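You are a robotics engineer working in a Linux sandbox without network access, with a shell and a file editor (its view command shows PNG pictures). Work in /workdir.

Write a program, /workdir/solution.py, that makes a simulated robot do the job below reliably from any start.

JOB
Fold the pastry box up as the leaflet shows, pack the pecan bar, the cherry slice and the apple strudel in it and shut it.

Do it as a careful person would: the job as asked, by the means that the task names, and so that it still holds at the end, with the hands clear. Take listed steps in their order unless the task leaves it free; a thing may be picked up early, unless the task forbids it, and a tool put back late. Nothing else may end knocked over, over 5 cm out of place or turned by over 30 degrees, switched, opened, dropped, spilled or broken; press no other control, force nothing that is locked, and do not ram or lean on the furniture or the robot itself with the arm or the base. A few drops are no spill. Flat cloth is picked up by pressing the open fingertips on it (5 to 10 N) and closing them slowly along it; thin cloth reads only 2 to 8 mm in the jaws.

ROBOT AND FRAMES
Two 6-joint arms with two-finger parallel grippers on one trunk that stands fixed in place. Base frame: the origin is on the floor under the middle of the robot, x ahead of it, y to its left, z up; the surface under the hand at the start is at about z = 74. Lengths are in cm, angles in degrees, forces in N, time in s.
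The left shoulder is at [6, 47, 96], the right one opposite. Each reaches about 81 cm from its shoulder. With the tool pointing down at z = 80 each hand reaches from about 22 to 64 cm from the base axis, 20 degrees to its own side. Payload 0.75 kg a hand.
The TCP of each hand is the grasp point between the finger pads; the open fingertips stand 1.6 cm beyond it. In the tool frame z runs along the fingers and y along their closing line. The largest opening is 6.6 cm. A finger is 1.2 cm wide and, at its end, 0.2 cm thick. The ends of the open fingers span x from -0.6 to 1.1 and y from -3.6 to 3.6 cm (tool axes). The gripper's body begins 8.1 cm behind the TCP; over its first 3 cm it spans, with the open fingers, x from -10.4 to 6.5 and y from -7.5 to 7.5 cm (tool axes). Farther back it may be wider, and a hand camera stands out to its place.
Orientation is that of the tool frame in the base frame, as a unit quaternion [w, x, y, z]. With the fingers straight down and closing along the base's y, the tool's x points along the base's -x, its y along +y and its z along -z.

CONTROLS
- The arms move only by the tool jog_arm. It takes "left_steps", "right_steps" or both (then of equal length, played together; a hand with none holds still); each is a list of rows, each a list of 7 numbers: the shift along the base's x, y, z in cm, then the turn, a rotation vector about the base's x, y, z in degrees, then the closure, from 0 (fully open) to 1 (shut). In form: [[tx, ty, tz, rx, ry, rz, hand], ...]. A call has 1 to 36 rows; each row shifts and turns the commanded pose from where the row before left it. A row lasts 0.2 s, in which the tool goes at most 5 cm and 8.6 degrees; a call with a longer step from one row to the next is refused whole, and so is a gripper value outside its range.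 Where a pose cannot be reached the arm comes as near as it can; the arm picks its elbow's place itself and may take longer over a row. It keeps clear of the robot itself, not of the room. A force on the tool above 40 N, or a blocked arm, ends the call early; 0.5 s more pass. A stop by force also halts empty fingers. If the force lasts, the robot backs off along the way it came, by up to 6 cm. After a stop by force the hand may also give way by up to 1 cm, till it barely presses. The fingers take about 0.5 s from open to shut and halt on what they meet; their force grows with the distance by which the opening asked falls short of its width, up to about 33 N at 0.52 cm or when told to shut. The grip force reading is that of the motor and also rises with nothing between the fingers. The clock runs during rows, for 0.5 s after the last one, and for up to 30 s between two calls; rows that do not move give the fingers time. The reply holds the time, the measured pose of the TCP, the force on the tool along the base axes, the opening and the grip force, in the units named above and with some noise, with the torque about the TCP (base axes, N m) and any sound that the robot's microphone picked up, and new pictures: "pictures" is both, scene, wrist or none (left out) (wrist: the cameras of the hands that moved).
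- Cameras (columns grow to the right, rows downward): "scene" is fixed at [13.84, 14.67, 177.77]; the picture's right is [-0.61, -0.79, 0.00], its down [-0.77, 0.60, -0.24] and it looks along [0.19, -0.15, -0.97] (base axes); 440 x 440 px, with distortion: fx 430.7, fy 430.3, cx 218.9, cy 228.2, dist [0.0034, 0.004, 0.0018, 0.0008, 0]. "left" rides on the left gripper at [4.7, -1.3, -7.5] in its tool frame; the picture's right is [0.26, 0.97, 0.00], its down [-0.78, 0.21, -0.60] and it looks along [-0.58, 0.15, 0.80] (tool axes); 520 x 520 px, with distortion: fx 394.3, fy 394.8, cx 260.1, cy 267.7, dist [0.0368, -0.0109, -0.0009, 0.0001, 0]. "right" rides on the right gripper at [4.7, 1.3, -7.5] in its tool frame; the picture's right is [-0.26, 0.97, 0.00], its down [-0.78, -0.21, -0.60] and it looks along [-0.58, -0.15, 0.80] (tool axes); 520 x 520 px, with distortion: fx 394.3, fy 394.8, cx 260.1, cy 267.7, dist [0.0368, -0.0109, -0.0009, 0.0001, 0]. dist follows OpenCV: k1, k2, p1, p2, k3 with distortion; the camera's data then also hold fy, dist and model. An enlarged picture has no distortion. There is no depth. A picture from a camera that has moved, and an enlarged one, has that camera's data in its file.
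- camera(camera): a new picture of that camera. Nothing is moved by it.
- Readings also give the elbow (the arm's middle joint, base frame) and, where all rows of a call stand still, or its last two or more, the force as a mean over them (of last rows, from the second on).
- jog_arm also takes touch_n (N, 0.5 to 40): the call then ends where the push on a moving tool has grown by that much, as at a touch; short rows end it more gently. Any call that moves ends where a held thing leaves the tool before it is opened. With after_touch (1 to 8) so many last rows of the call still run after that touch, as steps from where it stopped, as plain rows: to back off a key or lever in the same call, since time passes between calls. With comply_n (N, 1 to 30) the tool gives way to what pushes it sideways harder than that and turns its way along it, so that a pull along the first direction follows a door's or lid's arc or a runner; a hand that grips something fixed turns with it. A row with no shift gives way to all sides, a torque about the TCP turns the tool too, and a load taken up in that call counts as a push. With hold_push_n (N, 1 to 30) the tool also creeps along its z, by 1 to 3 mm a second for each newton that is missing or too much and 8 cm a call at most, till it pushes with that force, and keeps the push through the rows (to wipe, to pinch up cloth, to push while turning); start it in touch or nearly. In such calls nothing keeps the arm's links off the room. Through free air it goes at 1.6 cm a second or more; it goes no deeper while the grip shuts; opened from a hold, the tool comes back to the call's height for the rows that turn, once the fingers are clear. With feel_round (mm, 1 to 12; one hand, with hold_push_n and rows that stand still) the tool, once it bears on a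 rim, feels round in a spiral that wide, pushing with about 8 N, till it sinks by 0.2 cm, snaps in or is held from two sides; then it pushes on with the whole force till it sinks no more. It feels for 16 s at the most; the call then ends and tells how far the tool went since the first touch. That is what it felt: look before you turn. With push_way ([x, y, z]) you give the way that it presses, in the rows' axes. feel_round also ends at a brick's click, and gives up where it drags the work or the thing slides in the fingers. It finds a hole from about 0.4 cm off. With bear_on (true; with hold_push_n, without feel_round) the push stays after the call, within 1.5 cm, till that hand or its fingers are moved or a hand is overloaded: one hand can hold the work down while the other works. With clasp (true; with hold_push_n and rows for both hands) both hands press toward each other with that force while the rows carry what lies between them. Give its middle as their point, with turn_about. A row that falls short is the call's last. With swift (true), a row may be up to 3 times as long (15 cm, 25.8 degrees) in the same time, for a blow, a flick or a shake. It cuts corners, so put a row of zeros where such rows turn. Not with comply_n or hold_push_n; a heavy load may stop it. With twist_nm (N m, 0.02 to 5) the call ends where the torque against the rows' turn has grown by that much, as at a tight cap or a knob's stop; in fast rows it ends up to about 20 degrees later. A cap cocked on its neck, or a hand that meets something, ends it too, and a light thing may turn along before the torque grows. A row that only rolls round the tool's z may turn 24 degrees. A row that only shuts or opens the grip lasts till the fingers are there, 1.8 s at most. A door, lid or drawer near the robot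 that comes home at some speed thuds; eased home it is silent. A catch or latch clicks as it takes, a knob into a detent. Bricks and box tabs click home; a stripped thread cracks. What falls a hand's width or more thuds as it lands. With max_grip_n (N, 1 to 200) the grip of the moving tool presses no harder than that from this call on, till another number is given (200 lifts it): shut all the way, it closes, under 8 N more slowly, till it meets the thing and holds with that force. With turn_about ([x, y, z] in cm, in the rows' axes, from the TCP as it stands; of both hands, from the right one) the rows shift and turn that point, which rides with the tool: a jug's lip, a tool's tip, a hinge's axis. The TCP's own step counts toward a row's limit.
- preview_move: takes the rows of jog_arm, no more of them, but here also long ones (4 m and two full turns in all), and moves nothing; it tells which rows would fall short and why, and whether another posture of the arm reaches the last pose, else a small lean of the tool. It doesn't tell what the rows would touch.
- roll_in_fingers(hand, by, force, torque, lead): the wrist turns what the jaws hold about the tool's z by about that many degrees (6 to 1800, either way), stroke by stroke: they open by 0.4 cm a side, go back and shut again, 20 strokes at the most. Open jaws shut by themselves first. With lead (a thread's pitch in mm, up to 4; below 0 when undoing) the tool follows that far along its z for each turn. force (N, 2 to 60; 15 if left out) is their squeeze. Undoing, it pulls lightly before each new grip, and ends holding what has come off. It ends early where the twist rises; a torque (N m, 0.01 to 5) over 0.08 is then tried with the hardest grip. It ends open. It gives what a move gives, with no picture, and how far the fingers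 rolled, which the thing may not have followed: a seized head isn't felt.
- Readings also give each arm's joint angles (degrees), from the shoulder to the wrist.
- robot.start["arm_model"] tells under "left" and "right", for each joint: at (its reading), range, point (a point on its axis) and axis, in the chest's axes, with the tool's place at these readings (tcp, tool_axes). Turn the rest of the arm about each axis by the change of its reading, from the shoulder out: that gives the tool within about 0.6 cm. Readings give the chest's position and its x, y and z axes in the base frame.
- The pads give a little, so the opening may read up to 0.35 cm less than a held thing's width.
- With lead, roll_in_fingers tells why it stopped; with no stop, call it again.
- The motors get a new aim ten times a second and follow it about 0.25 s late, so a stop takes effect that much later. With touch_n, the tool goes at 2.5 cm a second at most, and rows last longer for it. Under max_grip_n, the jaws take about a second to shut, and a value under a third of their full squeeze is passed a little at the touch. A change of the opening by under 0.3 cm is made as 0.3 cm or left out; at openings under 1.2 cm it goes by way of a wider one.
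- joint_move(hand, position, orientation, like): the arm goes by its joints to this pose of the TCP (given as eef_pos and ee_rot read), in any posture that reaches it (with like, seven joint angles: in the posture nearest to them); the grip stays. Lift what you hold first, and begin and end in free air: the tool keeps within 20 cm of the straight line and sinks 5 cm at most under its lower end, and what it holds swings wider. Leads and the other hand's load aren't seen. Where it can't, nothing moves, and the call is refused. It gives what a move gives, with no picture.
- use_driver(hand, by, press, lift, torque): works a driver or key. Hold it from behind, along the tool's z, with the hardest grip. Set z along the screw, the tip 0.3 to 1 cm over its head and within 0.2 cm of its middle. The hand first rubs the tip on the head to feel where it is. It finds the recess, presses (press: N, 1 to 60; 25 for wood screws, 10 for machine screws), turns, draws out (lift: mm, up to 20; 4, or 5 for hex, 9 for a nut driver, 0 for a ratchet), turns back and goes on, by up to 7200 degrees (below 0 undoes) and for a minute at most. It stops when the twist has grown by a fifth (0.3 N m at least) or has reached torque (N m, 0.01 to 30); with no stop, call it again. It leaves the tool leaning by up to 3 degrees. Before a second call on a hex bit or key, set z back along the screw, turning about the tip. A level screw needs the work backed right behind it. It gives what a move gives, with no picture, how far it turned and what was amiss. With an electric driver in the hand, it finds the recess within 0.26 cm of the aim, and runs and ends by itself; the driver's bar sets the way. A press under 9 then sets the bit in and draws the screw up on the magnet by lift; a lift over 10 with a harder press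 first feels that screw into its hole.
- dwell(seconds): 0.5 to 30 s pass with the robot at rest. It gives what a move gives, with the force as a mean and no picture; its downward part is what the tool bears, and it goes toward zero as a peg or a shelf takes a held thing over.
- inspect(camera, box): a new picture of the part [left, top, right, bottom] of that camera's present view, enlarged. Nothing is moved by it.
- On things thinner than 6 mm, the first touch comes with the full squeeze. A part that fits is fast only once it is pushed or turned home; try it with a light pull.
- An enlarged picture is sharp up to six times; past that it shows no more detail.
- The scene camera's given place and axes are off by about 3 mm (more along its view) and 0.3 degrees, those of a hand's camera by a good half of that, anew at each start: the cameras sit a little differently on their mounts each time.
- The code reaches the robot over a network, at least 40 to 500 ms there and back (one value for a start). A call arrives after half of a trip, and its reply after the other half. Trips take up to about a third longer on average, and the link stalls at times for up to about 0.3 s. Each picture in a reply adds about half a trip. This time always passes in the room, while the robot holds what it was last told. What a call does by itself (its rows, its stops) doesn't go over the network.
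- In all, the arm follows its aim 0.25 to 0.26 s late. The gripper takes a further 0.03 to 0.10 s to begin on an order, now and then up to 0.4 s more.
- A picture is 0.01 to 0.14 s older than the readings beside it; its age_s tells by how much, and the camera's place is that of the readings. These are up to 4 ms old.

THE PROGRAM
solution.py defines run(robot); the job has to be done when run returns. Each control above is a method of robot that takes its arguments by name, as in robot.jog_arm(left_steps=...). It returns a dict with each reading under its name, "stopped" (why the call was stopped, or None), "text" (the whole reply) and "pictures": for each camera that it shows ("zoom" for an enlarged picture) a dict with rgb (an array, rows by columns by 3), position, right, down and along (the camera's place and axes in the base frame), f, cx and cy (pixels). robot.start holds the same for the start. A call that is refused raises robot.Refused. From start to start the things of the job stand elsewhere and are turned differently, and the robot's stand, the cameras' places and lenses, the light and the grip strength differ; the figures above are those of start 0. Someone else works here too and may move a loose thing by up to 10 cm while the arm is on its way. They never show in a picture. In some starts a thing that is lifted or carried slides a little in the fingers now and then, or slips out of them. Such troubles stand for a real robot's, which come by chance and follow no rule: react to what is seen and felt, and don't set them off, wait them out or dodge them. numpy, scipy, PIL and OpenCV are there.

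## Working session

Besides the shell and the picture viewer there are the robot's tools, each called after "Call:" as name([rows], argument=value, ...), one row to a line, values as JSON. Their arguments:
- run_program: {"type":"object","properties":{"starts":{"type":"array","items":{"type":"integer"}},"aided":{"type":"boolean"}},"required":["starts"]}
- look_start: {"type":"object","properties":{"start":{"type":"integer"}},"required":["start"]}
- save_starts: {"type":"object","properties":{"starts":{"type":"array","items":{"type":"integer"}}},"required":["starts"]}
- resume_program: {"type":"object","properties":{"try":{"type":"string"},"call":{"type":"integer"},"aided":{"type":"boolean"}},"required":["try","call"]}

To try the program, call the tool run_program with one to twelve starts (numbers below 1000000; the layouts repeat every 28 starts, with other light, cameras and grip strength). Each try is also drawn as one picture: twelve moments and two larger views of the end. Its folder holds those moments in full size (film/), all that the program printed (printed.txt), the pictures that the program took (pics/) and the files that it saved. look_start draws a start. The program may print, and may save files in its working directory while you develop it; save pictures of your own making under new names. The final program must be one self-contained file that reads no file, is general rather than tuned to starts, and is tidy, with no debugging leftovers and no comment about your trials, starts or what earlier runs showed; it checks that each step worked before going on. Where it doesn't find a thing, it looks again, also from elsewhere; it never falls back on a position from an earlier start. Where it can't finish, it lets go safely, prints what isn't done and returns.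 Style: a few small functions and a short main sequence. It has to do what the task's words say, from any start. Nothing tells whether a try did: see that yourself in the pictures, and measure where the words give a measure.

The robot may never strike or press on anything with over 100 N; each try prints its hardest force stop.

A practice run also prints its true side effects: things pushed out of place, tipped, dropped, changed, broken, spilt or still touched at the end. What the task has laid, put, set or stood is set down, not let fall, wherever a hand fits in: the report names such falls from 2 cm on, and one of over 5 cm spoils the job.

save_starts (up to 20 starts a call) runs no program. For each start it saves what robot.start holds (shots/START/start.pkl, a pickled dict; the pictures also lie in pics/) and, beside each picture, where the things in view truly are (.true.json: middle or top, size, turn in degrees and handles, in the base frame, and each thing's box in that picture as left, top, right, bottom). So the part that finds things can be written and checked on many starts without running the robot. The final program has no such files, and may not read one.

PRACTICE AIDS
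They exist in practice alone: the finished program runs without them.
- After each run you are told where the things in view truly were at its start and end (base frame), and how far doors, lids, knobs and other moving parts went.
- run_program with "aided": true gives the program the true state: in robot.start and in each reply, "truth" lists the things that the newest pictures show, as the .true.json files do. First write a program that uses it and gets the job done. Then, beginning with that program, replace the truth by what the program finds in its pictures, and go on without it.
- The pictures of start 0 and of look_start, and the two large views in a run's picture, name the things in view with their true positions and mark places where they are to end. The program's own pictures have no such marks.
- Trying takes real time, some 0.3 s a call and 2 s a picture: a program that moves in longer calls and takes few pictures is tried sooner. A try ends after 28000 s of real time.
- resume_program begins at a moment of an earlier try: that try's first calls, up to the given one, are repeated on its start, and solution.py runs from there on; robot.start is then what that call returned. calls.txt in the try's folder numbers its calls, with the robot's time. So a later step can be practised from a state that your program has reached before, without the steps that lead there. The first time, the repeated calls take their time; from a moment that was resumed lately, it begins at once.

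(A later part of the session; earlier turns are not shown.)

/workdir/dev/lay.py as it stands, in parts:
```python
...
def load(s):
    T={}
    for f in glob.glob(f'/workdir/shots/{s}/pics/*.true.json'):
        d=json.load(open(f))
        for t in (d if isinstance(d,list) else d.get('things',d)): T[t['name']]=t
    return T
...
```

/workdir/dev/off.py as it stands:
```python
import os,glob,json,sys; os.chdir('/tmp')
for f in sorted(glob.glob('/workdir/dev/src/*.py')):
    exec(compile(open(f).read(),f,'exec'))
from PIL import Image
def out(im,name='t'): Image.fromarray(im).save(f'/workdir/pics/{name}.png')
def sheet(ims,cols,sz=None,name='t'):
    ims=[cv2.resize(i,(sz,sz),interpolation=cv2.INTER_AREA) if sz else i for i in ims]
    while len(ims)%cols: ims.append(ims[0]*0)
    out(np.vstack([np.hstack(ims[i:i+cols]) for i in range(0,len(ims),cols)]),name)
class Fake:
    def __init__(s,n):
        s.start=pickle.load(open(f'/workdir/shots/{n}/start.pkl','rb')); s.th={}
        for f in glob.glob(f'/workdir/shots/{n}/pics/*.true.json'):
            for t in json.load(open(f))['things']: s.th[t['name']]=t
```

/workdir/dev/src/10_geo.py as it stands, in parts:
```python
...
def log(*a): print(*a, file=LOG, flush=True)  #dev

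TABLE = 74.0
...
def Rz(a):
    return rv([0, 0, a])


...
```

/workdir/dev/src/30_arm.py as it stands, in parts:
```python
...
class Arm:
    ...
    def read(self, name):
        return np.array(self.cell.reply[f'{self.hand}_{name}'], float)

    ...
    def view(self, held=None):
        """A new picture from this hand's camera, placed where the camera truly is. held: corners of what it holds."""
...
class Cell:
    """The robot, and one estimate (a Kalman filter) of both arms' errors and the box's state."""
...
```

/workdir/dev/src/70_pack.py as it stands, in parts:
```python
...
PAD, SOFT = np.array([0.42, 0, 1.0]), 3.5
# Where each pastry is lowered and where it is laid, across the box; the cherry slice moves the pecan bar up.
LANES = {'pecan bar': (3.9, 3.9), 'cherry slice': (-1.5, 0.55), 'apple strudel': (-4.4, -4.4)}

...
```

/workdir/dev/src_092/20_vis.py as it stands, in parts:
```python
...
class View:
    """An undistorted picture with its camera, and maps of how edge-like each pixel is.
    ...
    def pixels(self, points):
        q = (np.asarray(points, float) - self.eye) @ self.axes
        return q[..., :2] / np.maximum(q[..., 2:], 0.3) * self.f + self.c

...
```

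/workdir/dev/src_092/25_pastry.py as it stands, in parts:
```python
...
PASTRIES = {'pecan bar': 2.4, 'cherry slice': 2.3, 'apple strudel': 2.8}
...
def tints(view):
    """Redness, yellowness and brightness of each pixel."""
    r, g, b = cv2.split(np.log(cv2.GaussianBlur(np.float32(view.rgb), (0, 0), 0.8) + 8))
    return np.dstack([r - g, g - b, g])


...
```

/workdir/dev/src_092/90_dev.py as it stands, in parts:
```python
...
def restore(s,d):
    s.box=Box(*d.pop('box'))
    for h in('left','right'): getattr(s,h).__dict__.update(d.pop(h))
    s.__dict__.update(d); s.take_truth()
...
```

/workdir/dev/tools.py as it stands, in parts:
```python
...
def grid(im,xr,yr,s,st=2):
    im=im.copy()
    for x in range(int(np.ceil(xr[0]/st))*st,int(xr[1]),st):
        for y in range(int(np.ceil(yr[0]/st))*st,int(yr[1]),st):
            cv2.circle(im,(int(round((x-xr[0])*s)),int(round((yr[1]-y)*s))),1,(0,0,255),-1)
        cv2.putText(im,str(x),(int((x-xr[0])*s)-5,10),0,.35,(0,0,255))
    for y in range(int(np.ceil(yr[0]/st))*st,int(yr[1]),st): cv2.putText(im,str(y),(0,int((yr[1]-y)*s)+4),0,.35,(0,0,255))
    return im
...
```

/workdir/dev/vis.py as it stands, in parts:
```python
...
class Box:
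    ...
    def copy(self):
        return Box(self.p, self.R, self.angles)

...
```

View /workdir/pics/t.png

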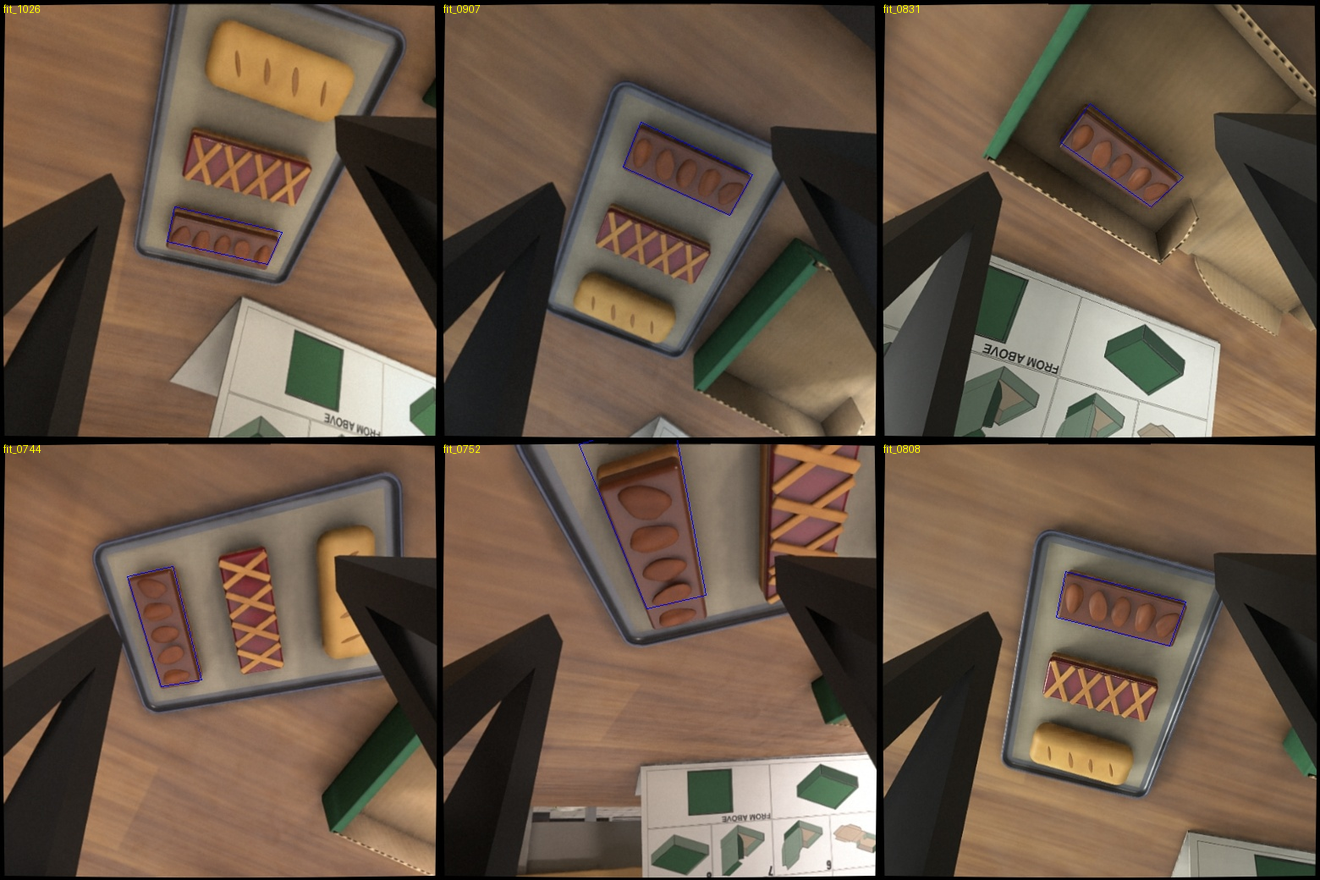

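```bash
cd /workdir/dev; cat > ds.py <<'E'
exec(open('/workdir/dev/off.py').read())
import re
S=[]
class R0: pass
for d in sorted(glob.glob('/workdir/runs/0[6-9]*')+glob.glob('/workdir/runs/1*')):
    if not os.path.exists(d+'/snaps.pkl') or not os.path.exists(d+'/replies.pkl'): continue
    L=open(d+'/log.txt').read().split('\n')
    if not any('spot' in l for l in L): continue
    snaps=pickle.load(open(d+'/snaps.pkl','rb')); reps=pickle.load(open(d+'/replies.pkl','rb'))
    calls=open(d+'/calls.txt').read().split('\n')
    wood=[pickle.loads(snaps[k]).get('wood') for k in sorted(snaps)][-1]
    last=0; n0=len(S)
    for l in L:
        m=re.match(r' *(\d+)[lr ]',l)
        if m: last=int(m[1])
        m=re.match(r' +spot (\w+ \w+) ([-\d.]+)',l)
        if not m: continue
        k=next((k for k in range(last+1,last+4) if os.path.exists(f'{d}/fit_{k:04d}.jpg')),None)
        if k is None or k not in snaps: continue
        last=k
        fs=glob.glob(f'{d}/pics/*{k}_right.png'); fs=[f for f in fs if int(os.path.basename(f).split('_')[0])==k]
        if not fs: continue
        pic=json.load(open(fs[0][:-4]+'.json')); pic={a:(np.array(b) if isinstance(b,list) else b) for a,b in pic.items()}
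        pic['rgb']=np.array(Image.open(fs[0]).convert('RGB'))
        r=R0(); r.start={**reps[k],'text':''}; r.Refused=Exception
        c=Cell(r); restore(c,pickle.loads(snaps[k])); c.call=lambda *a,**kw:{'pictures':{'right':pic}}
        v=c.right.view()
        T={n:(np.array(c.truth[n]['centre']),c.truth[n]['yaw']) for n in PASTRIES if n in c.truth}
        S.append(dict(run=d.split('/')[-1],call=k,name=m[1],score=float(m[2]),rgb=v.rgb,eye=v.eye,axes=v.axes,f=v.f,c=v.c,clear=v.clear,wood=wood,T=T,
                      fresh=[t['name'] for t in reps[k].get('truth') or [] if t['name'] in PASTRIES],box=(c.box.p,c.box.R)))
    print(d.split('/')[-1],len(S)-n0,end='; ')
pickle.dump(S,open('/workdir/dev/ds.pkl','wb')); print(len(S))
E
ls ../runs/095_start1/pics | sed -n '1,3p'; cat ../runs/095_start1/pics/1026_right.json | head -c 600; echo; python3 ds.py
```

```text
000_left.json
000_left.png
000_right.json

074_start15 1; 074_start2 1; 074_start22 0; 075_start12 1; 075_start2 1; 075_start3 1; 075_start4 1; 081_start19 1; 081_start2 1; 081_start3 1; 081_start4 0; 081_start7 0; 083_start1 0; 083_start10 2; 083_start12 1; 083_start19 2; 083_start2 2; 083_start3 1; 083_start4 1; 083_start7 1; 092_start1 0; 092_start10 1; 092_start12 1; 092_start19 2; 092_start2 1; 092_start3 1; 092_start4 1; 092_start7 6; 095_start1 9; 095_start19 1; 095_start34 1; 095_start36 2; 095_start37 1; 095_start4 9; 095_start41 1; 095_start48 1; 095_start7 0; 57cat: ../runs/095_start1/pics/1026_right.json: No such file or directory
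```

```bash
cd /workdir/runs/095_start1; ls pics | wc -l; ls pics | sort -n | tail -6; grep -n 'camera' calls.txt | tail -3 | cut -c1-150; ls fit_* | tail -3; ls fit_* | wc -l; ls pics/*png | wc -l; cat pics/$(ls pics | sort -n | grep right.json | tail -1) | head -c 500
```

```text
256
1183_right.json
1183_right.png
1185_right.json
1185_right.png
1195_scene.json
1195_scene.png
1114:1114 2133.9 s camera
1116:1116 2137.9 s camera
1126:1126 2163.5 s camera
fit_1112.jpg
fit_1114.jpg
fit_1116.jpg
124
128
{"position": [28.74, -11.9, 114.89], "right": [-0.7201, 0.6938, 0.0088], "down": [0.5839, 0.599, 0.548], "along": [0.3749, 0.3998, -0.8365], "f": 394.3, "cx": 260.1, "cy": 267.7, "fy": 394.8, "dist": [0.0368, -0.0109, -0.0009, 0.0001, 0], "model": "radial", "age_s": 0.102}
```

```bash
cd /workdir/dev; python3 - <<'E'
s=open('ds.py').read()
s=s.replace("""        fs=glob.glob(f'{d}/pics/*{k}_right.png'); fs=[f for f in fs if int(os.path.basename(f).split('_')[0])==k]
        if not fs: continue
""","""        if k not in P or 'right' not in P[k]: continue
        fs=[P[k]]
""")
s=s.replace("    last=0; n0=len(S)","""    cams=[int(l.split()[0]) for l in calls if l.strip().endswith('camera') or ' camera' in l or ' inspect' in l]
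    pics=sorted([f for f in glob.glob(d+'/pics/*.png') if not os.path.basename(f).startswith('000')],key=lambda f:int(os.path.basename(f).split('_')[0]))
    if len(cams)!=len(pics): print('skip',d,len(cams),len(pics)); continue
    P=dict(zip(cams,pics))
    last=0; n0=len(S)""")
open('ds.py','w').write(s)
E
python3 ds.py 2>&1 | tail -8 | cut -c1-1200
```

```text
074_start15 2; 074_start2 2; 074_start22 2; 075_start12 3; 075_start2 2; 075_start3 2; 075_start4 2; 081_start19 3; 081_start2 2; 081_start3 2; 081_start4 2; 081_start7 2; 083_start1 2; 083_start10 17; 083_start12 21; 083_start19 18; 083_start2 16; 083_start3 20; 083_start4 2; 083_start7 2; 092_start1 2; 092_start10 13; 092_start12 16; 092_start19 14; 092_start2 13; 092_start3 13; 092_start4 2; 092_start7 39; 095_start1 32; 095_start19 16; 095_start34 26; 095_start36 16; 095_start37 14; 095_start4 29; 095_start41 13; 095_start48 14; 095_start7 13; 409
```

```bash
cd /workdir/dev; cat > ds2.py <<'E'
exec(open('/workdir/dev/off.py').read())
S=pickle.load(open('/workdir/dev/ds.pkl','rb'))
def view(s):
    v=View.__new__(View); v.__dict__.update({k:s[k] for k in('rgb','eye','axes','f','c','clear')}); return v
def patch(s,name,half=(4,7),z=1.6):
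    v=view(s); mid,yaw=s['T'][name]
    a,b=np.meshgrid(np.arange(-half[0],half[0]+.01,.125),np.arange(-half[1],half[1]+.01,.125),indexing='ij')
    P=np.array([*mid[:2],TABLE+z])+np.dstack([a,b,0*a])@Rz(yaw).T
    u,w=np.float32(v.pixels(P)).transpose(2,0,1)
    return cv2.remap(v.rgb,u,w,cv2.INTER_LINEAR),cv2.remap(tints(v)-s['wood'],u,w,cv2.INTER_LINEAR),cv2.remap(v.clear,u,w,cv2.INTER_NEAREST)
E
cat > e6.py <<'E'
exec(open('/workdir/dev/ds2.py').read())
import matplotlib; matplotlib.use('Agg'); import matplotlib.pyplot as plt
fig,ax=plt.subplots(1,2,figsize=(14,7)); rng=np.random.default_rng(0); D={k:[] for k in [*PASTRIES,'bg']}
for s in S:
    if s['wood'] is None: continue
    for n in s['fresh']:
        im,t,cl=patch(s,n); core=t[22:43,22:91][cl[22:43,22:91]>0]
        if len(core)>500: D[n].append(core[rng.integers(len(core),size=25)])
    v=view(s); t=tints(v)-s['wood']; m=v.clear.copy()
    for n,(mid,yaw) in s['T'].items():
        P=mid+np.array([(a,b,c) for a in(-3,3) for b in(-6,6) for c in(-1.5,1.5)])@Rz(yaw).T
        cv2.fillConvexPoly(m,cv2.convexHull(np.int32(v.pixels(P))),0)
    if len(s['T'])==3: b=t[m>0]; D['bg'].append(b[rng.integers(len(b),size=60)])
for k,col in (('bg','0.6'),('apple strudel','y'),('cherry slice','m'),('pecan bar','b')):
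    x=np.vstack(D[k]); ax[0].plot(x[:,0],x[:,1],'.',ms=1.5,c=col); ax[1].plot(x[:,0],x[:,2],'.',ms=1.5,c=col)
ax[0].axis([-.6,.7,-.6,.7]); ax[1].axis([-.6,.7,-2,1]); ax[0].grid(); ax[1].grid(); plt.tight_layout(); plt.savefig('/workdir/pics/t.png',dpi=80)
E
python3 e6.py
```

```text
Traceback (most recent call last):
  File "/workdir/dev/e6.py", line 2, in <module>
    import matplotlib; matplotlib.use('Agg'); import matplotlib.pyplot as plt
    ^^^^^^^^^^^^^^^^^
ModuleNotFoundError: No module named 'matplotlib'
```

View /workdir/pics/t.png

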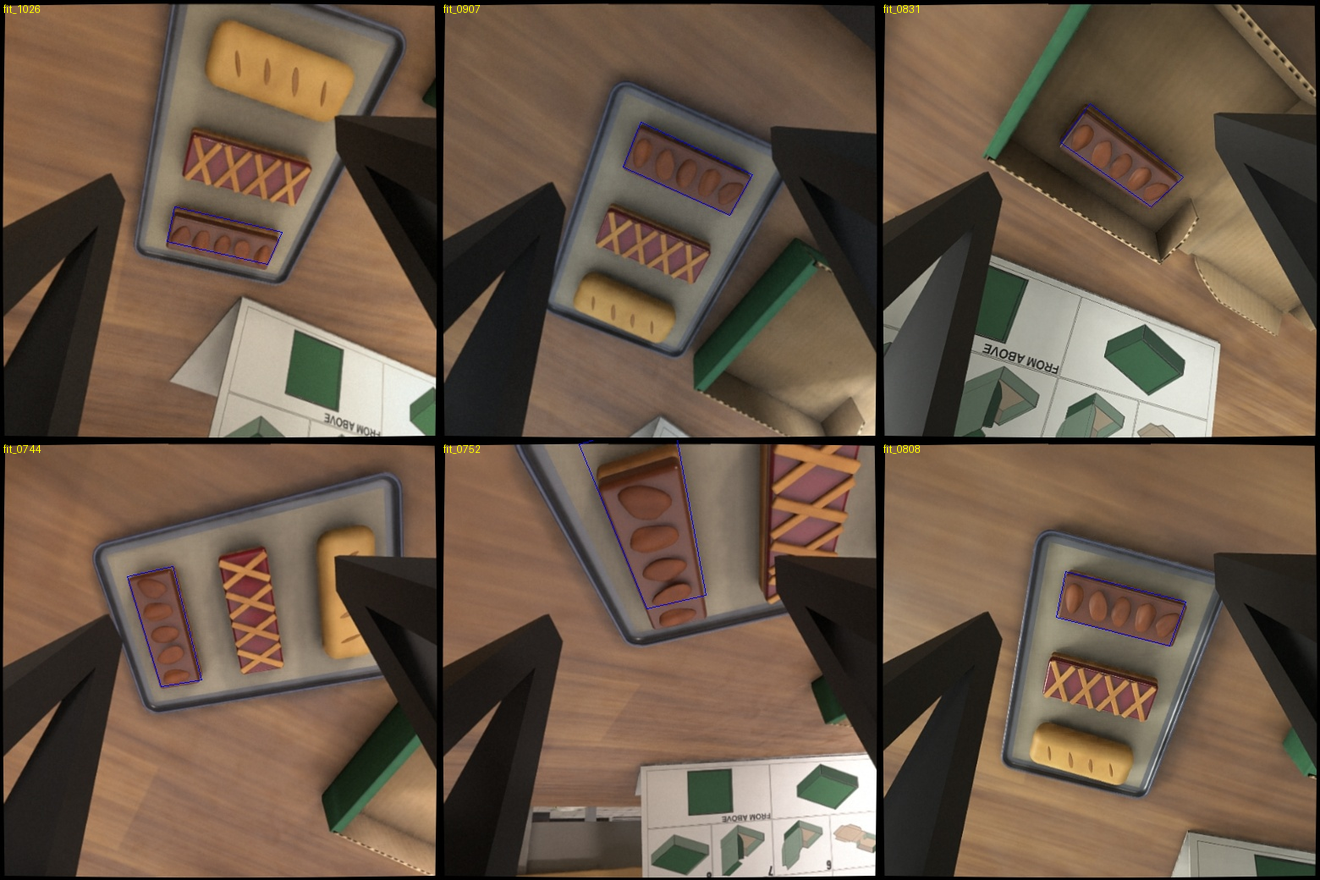

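```bash
cd /workdir/dev; ls; wc -l src/*.py; cat b.sh; cat src/25_pastry.py
```

```text
b.sh
dry.py
ds.pkl
ds.py
ds2.py
e1.py
e2.py
e3.py
e4.py
e5.py
e6.py
ed.py
k.py
kin.py
l.sh
last.sh
lay.py
lead.py
lib0.py
lk.sh
m1.py
mall.py
mk.sh
mont.py
off.py
ortho.py
pry.py
pry2.py
reach.py
reach2.py
rep.py
rep2.py
res.py
resume.py
s.sh
src
src_089
src_092
src_old
t.py
tools.py
vis.py
wings.py
  127 src/10_geo.py
  316 src/20_vis.py
   52 src/25_pastry.py
  263 src/30_arm.py
  201 src/40_fold.py
  145 src/50_crease.py
  196 src/60_walls.py
   92 src/70_pack.py
  100 src/75_lid.py
  140 src/78_main.py
   74 src/90_dev.py
 1706 total
#!/bin/bash
# b.sh main.py [run checkpoint]: dev build
cd /workdir/dev; cat src/[1-7]*.py src/90_dev.py $1 > /workdir/solution.py
if [ -n "$2" ]; then python3 - "$2" "$3" >> /workdir/solution.py <<'P'
import sys,glob,base64,pickle
k=sys.argv[2]
f=sorted(glob.glob(f'/workdir/runs/{sys.argv[1]}*/'+('snaps.pkl' if k.isdigit() else f'ck_{k}.pkl')),key=len)[0]; b=open(f,'rb').read()
if k.isdigit(): b=pickle.loads(b)[int(k)]
print(f'RESUME={base64.b64encode(b)!r}'); print(f.split('/')[-2],'call',pickle.loads(b)['calls'],file=sys.stderr)
P
fi
python3 -m py_compile /workdir/solution.py
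# ---------------------------------------------------------------- the pastries and how they are seen
PASTRIES = {'pecan bar': 2.4, 'cherry slice': 2.3, 'apple strudel': 2.8}
GRID = 0.25


def ramp(x, low, high):
    return np.clip((x - low) / (high - low), 0, 1)


def tints(view):
    """Redness, yellowness and brightness of each pixel."""
    r, g, b = cv2.split(np.log(cv2.GaussianBlur(np.float32(view.rgb), (0, 0), 0.8) + 8))
    return np.dstack([r - g, g - b, g])


def stencil(yaw, margin):
    """A pastry's outline, grown by a margin, with its short axis along yaw."""
    ticks = np.arange(-28, 29) * GRID
    across, along = np.abs(np.dstack(np.meshgrid(ticks, ticks, indexing='ij')) @ Rz(yaw)[:2, :2]).transpose(2, 0, 1)
    return np.float32(ramp(np.minimum(1.95 - across, 5 - along) + margin, -GRID / 2, GRID / 2))


def spot(view, wood, name, centre, reach, least=0.62):
    """The middle of a pastry and the turn of its short axis, if it is seen within reach of centre.

    Its colours are judged against those of the table's wood."""
    ticks = np.arange(-reach - 7, reach + 7, GRID)
    points = centre + np.dstack([*np.meshgrid(ticks, ticks, indexing='ij'), np.zeros((len(ticks),) * 2)])
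    u, v = np.float32(view.pixels(points)).transpose(2, 0, 1)
    red, yellow, light = cv2.split(cv2.remap(tints(view) - wood, u, v, cv2.INTER_LINEAR))
    clear = np.float32(cv2.remap(view.clear, u, v, cv2.INTER_NEAREST))
    hue = yellow - red
    lattice = ramp(hue - cv2.GaussianBlur(hue, (0, 0), 2), 0.02, 0.08) * ramp(light, -0.3, -0.1) * ramp(red + yellow, -0.05, 0.05)
    lattice *= clear
    baked = ramp(red, 0.05, 0.13)
    like = clear * {'pecan bar': baked, 'cherry slice': np.maximum(baked, lattice), 'apple strudel':
                    ramp(hue, 0.08, 0.18) * ramp(yellow, 0, 0.08) * ramp(red, -0.3, -0.2)}[name]
    found = []
    for yaw in range(0, 180, 2):
        body = stencil(yaw, 0)
        ring, core = stencil(yaw, 0.8) - body, stencil(yaw, -0.6)
        score = cv2.filter2D(like, -1, body / body.sum() - 0.6 * ring / ring.sum())
        score += 0.4 * cv2.filter2D(1 - clear, -1, body / body.sum())
        latticed = ramp(cv2.filter2D(lattice, -1, core / core.sum()), 0.1, 0.22)
        score -= 0.5 * (1 - latticed if name == 'cherry slice' else latticed)
        i = np.unravel_index(score.argmax(), score.shape)
        found.append((score[i], points[i], yaw))
    score, middle, yaw = max(found, key=lambda f: f[0])
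    log('   spot', name, round(float(score), 2), middle[:2], yaw, HOOK.pastry(name, view, middle, yaw))  #dev
    return (middle, yaw) if score > least else None
```

```bash
cd /workdir/dev; cat ds.py; echo ------; cat ds2.py; echo -----; cat src/40_fold.py
```

```text
exec(open('/workdir/dev/off.py').read())
import re
S=[]
class R0: pass
for d in sorted(glob.glob('/workdir/runs/0[6-9]*')+glob.glob('/workdir/runs/1*')):
    if not os.path.exists(d+'/snaps.pkl') or not os.path.exists(d+'/replies.pkl'): continue
    L=open(d+'/log.txt').read().split('\n')
    if not any('spot' in l for l in L): continue
    snaps=pickle.load(open(d+'/snaps.pkl','rb')); reps=pickle.load(open(d+'/replies.pkl','rb'))
    calls=open(d+'/calls.txt').read().split('\n')
    wood=[pickle.loads(snaps[k]).get('wood') for k in sorted(snaps)][-1]
    cams=[int(l.split()[0]) for l in calls if l.strip().endswith('camera') or ' camera' in l or ' inspect' in l]
    pics=sorted([f for f in glob.glob(d+'/pics/*.png') if not os.path.basename(f).startswith('000')],key=lambda f:int(os.path.basename(f).split('_')[0]))
    if len(cams)!=len(pics): print('skip',d,len(cams),len(pics)); continue
    P=dict(zip(cams,pics))
    last=0; n0=len(S)
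    for l in L:
        m=re.match(r' *(\d+)[lr ]',l)
        if m: last=int(m[1])
        m=re.match(r' +spot (\w+ \w+) ([-\d.]+)',l)
        if not m: continue
        k=next((k for k in range(last+1,last+4) if os.path.exists(f'{d}/fit_{k:04d}.jpg')),None)
        if k is None or k not in snaps: continue
        last=k
        if k not in P or 'right' not in P[k]: continue
        fs=[P[k]]
        pic=json.load(open(fs[0][:-4]+'.json')); pic={a:(np.array(b) if isinstance(b,list) else b) for a,b in pic.items()}
        pic['rgb']=np.array(Image.open(fs[0]).convert('RGB'))
        r=R0(); r.start={**reps[k],'text':''}; r.Refused=Exception
        c=Cell(r); restore(c,pickle.loads(snaps[k])); c.call=lambda *a,**kw:{'pictures':{'right':pic}}
        v=c.right.view()
        T={n:(np.array(c.truth[n]['centre']),c.truth[n]['yaw']) for n in PASTRIES if n in c.truth}
        S.append(dict(run=d.split('/')[-1],call=k,name=m[1],score=float(m[2]),rgb=v.rgb,eye=v.eye,axes=v.axes,f=v.f,c=v.c,clear=v.clear,wood=wood,T=T,
                      fresh=[t['name'] for t in reps[k].get('truth') or [] if t['name'] in PASTRIES],box=(c.box.p,c.box.R)))
    print(d.split('/')[-1],len(S)-n0,end='; ')
pickle.dump(S,open('/workdir/dev/ds.pkl','wb')); print(len(S))
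------
exec(open('/workdir/dev/off.py').read())
S=pickle.load(open('/workdir/dev/ds.pkl','rb'))
def view(s):
    v=View.__new__(View); v.__dict__.update({k:s[k] for k in('rgb','eye','axes','f','c','clear')}); return v
def patch(s,name,half=(4,7),z=1.6):
    v=view(s); mid,yaw=s['T'][name]
    a,b=np.meshgrid(np.arange(-half[0],half[0]+.01,.125),np.arange(-half[1],half[1]+.01,.125),indexing='ij')
    P=np.array([*mid[:2],TABLE+z])+np.dstack([a,b,0*a])@Rz(yaw).T
    u,w=np.float32(v.pixels(P)).transpose(2,0,1)
    return cv2.remap(v.rgb,u,w,cv2.INTER_LINEAR),cv2.remap(tints(v)-s['wood'],u,w,cv2.INTER_LINEAR),cv2.remap(v.clear,u,w,cv2.INTER_NEAREST)
-----


# ---------------------------------------------------------------- looking and travelling
SAFE = TABLE + 14
AHEAD, LEFT = np.eye(3)[:2]


def travel(arm, p, R, height=SAFE):
    """Up, across and down to the pose."""
    p0, R0 = arm.goal()
    if p0[2] < height - 1:
        arm.move(np.array([*p0[:2], height]), R0)
    arm.swing(np.array([*p[:2], max(p[2], height)]), R)
    if p[2] < height:
        arm.move(p, R)


def homeward(arm, point):
    return unit((SHOULDER[arm.hand] - point) * [1, 1, 0])


def leaning(arm, point, closing, toward, tilt):
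    """Tool axes: leaning by tilt toward a direction, the hand's camera on the side of its shoulder."""
    R = frame(-UP * cosd(tilt) - toward * sind(tilt), closing)
    return R if np.cross(R[:, 1], -UP) @ homeward(arm, point) > 0 else R @ Rz(180)


def easiest(arm, choices, poses, ease=16, least=1):
    """The first choice whose poses are reached with ease, or else the one that comes nearest to that."""
    rooms = [min(ease, arm.leeway(*[pose[:2] for pose in poses(choice)])) for choice in choices]
    if max(rooms) < least:
        raise Trouble(f'the {arm.hand} hand cannot reach')
    return choices[int(np.argmax(rooms))]


def posture(arm, points, closing, toward=None, least=0):
    """The most upright tool axes with which the fingertips reach all the points with ease."""
    toward = homeward(arm, points[0]) if toward is None else toward
    choices = [leaning(arm, points[0], closing, toward, tilt) for tilt in range(least, 50, 2)]
    return easiest(arm, choices, lambda R: [put(fingertip(), p + z * UP, R) for p in points for z in (0, 9)])


def overlook(point, heading, distance, lean=15):
    """A pose from which the hand's camera, turned toward heading, has the point in its clear middle."""
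    R = Rz(heading) @ Ry(lean) @ frame(-UP, LEFT)
    p, R = put(np.array([4.7, 0, -7.5]) + distance * unit([-0.45, 0, 0.89]), point, R)
    return p + UP * max(0, TABLE + 11 - p[2]), R


def survey(arm, point, distance=30, veer=0):
    """Takes the open hand to where its camera has a good view of the point."""
    heading = atand(*-homeward(arm, point)[1::-1]) + veer
    views = [overlook(point, heading, distance, lean) for lean in range(15, -36, -3)]
    travel(arm, *easiest(arm, views, lambda pose: [pose], 15))
    if arm.read('opening') < OPEN - 0.4:
        arm.set_opening(OPEN)


def park(arm):
    place = np.array([30, 34 if arm.hand == 'left' else -34, TABLE + 28])
    travel(arm, place, leaning(arm, place, LEFT, AHEAD, 0))


def find_blank(cell):
    arm = cell.left
    for place, heading in (((40, 20), -10), ((38, 22), -60), ((45, 10), 20)):
        travel(arm, *overlook([*place, TABLE], heading, 42))
        if cell.look(arm, reach=22, turn=60):
            return
    raise Trouble('the blank was not found')


def locate(cell, arm, maybe=()):
    """Updates the box from where the hand is. If it is not where it was, seeks it; then tells False."""
    cell.doubt(0.1, 0.2)
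    if cell.look(arm, maybe):
        return True
    for veer in (0, -35, 35):
        survey(arm, cell.at(0, 3, 0), 38, veer)
        if cell.look(arm, maybe, reach=13, turn=32):
            return False
    raise Trouble('the box was lost from sight')


def inspect(cell, arm, x, y, distance=28, veer=0, maybe=()):
    """Looks at this part of the box."""
    for _ in range(3):
        survey(arm, cell.at(x, y, 2), distance, veer)
        if locate(cell, arm, maybe):
            return
    raise Trouble('the box cannot be made out')


def see_pastry(cell, name, point, distance):
    point = np.array([*point[:2], TABLE + 1.6])
    survey(cell.right, point, distance)
    view = cell.right.view()
    if cell.wood is None:
        cell.wood = np.median(tints(view)[view.clear > 0], 0)
    return spot(view, cell.wood, name, point, distance / 2)


def find_pastry(cell, name, near=None):
    """Its middle and turn, seen from right above: first near the given place, then all over the table."""
    wide = [(place, 44) for place in ((43, -24), (36, -12), (53, -16), (35, -36), (53, -35), cell.box.p)]
    for point, distance in wide if near is None else [(near, 28)] + wide:
        found = see_pastry(cell, name, point, distance)
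        if found and (distance > 28 or np.linalg.norm(found[0][:2] - point[:2]) > 4):
            found = see_pastry(cell, name, found[0], 28)
        if found:
            return found
    raise Trouble(f'the {name} was not found')


# ---------------------------------------------------------------- moving and holding the box
def press_on(arm, point, R, force):
    """Sets the shut fingertips on the point and pushes down."""
    travel(arm, *put(fingertip(), point + 8 * UP, R), height=TABLE + 11)
    arm.set_opening(0.2, max_grip_n=SQUEEZE)
    arm.move(*put(fingertip(), point + UP, R), step=1.5)
    arm.settle(0.25)
    arm.move(*put(fingertip(), point, R), step=0.4)
    arm.push(-force * UP)


def lift_off(arm, height=9):
    arm.push(np.zeros(3))
    p, R = arm.goal()
    arm.move(p + height * UP, R, step=1.5)


def clear_of_tray(cell, front, places):
    """The first of the places (x, y, yaw) at which the box, reaching this far to its front, is off the tray."""
    middle, turn = cell.tray
    tray = middle + np.array([(a, b, 0) for a in range(-12, 13) for b in range(-8, 9)]) @ Rz(turn).T
    for x, y, yaw in places:
        X, Y, _ = ((tray - [x, y, 0]) @ Rz(yaw)).T
        if not ((np.abs(X) < 13) & (Y > -front)).any():
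            break
    return Box([x, y, TABLE], Rz(yaw), cell.box.angles)


def slide(cell, shift):
    """Drags the flat blank with a fingertip."""
    arm, start = cell.left, cell.at(0, 8, THICK) + 2 * unit(shift)
    R = posture(arm, [start, start + shift], LEFT)
    press_on(arm, start, R, 10)
    arm.move(*put(fingertip(), start + shift, R), step=0.8, load=-10 * UP + 3 * unit(shift))
    lift_off(arm)
    cell.box.p += shift
    cell.doubt(1.5, 6)


def carry(cell, goal):
    """Takes the box by its left side and slides it to the goal."""
    arm, box, held = cell.left, cell.box, [-11.2, 3, THICK / 2]
    start, end = box.point(held, 'left'), goal.bent({'left': 88}).point(held, 'left')
    turn = goal.R @ box.R.T
    choices = [leaning(arm, start, box.R[:, 0], box.R[:, 1], tilt) for tilt in range(0, 44, 2)]
    R = easiest(arm, choices, lambda R: [put(fingertip(), point + z * UP, S) for z in (0, 9)
                                         for point, S in ((start, R), (end, turn @ R))])
    travel(arm, *put(fingertip(), start + 8 * UP, R))
    arm.follow([(*put(fingertip(), start + 3 * UP, R), 4), put(fingertip(), start, R)], step=1)
    arm.set_opening(0, 3, max_grip_n=15)
    arm.move(*put(fingertip(), start + 0.4 * UP, R))
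    arm.move(*put(fingertip(), end + 0.3 * UP, turn @ R), step=1, turn=2.5, rest=1)
    p, S = arm.goal()
    arm.set_opening(4)
    lift_off(arm)
    box.R = S @ R.T @ box.R
    box.p += (p + S @ fingertip() - box.bent({'left': 88}).point(held, 'left')) * [1, 1, 0]
    cell.doubt(1, 3, left=2)


def place_box(cell, goal, look_at=0):
    for _ in range(4):
        if np.linalg.norm(cell.box.p - goal.p) < 1.2 and abs(cell.box.yaw() - goal.yaw()) < 4:
            return
        carry(cell, goal)
        inspect(cell, cell.left, 0, look_at, 30)
    raise Trouble('the box does not come to where it is needed')


def pin(cell, holder):
    """Holds the base down, from the hand's own end of the box. Gives the place, in the box's frame."""
    s = 1 if holder.hand == 'left' else -1
    point = cell.at(0, 6 * s, THICK)
    toward = unit(s * cell.box.R[:, 1] + homeward(holder, point))
    press_on(holder, point, posture(holder, [point], cell.box.R[:, 0], toward, 28), 22)
    return cell.in_box_frame(point)


def hold(cell, holder, arm, y):
    """One hand holds the base down; the other then looks at its work."""
    for _ in range(3):
        place = pin(cell, holder)
        inspect(cell, arm, 0, y)
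        if np.linalg.norm(holder.tip() - place) < 2.5:
            return
        lift_off(holder)
    raise Trouble('the box cannot be held down')
```

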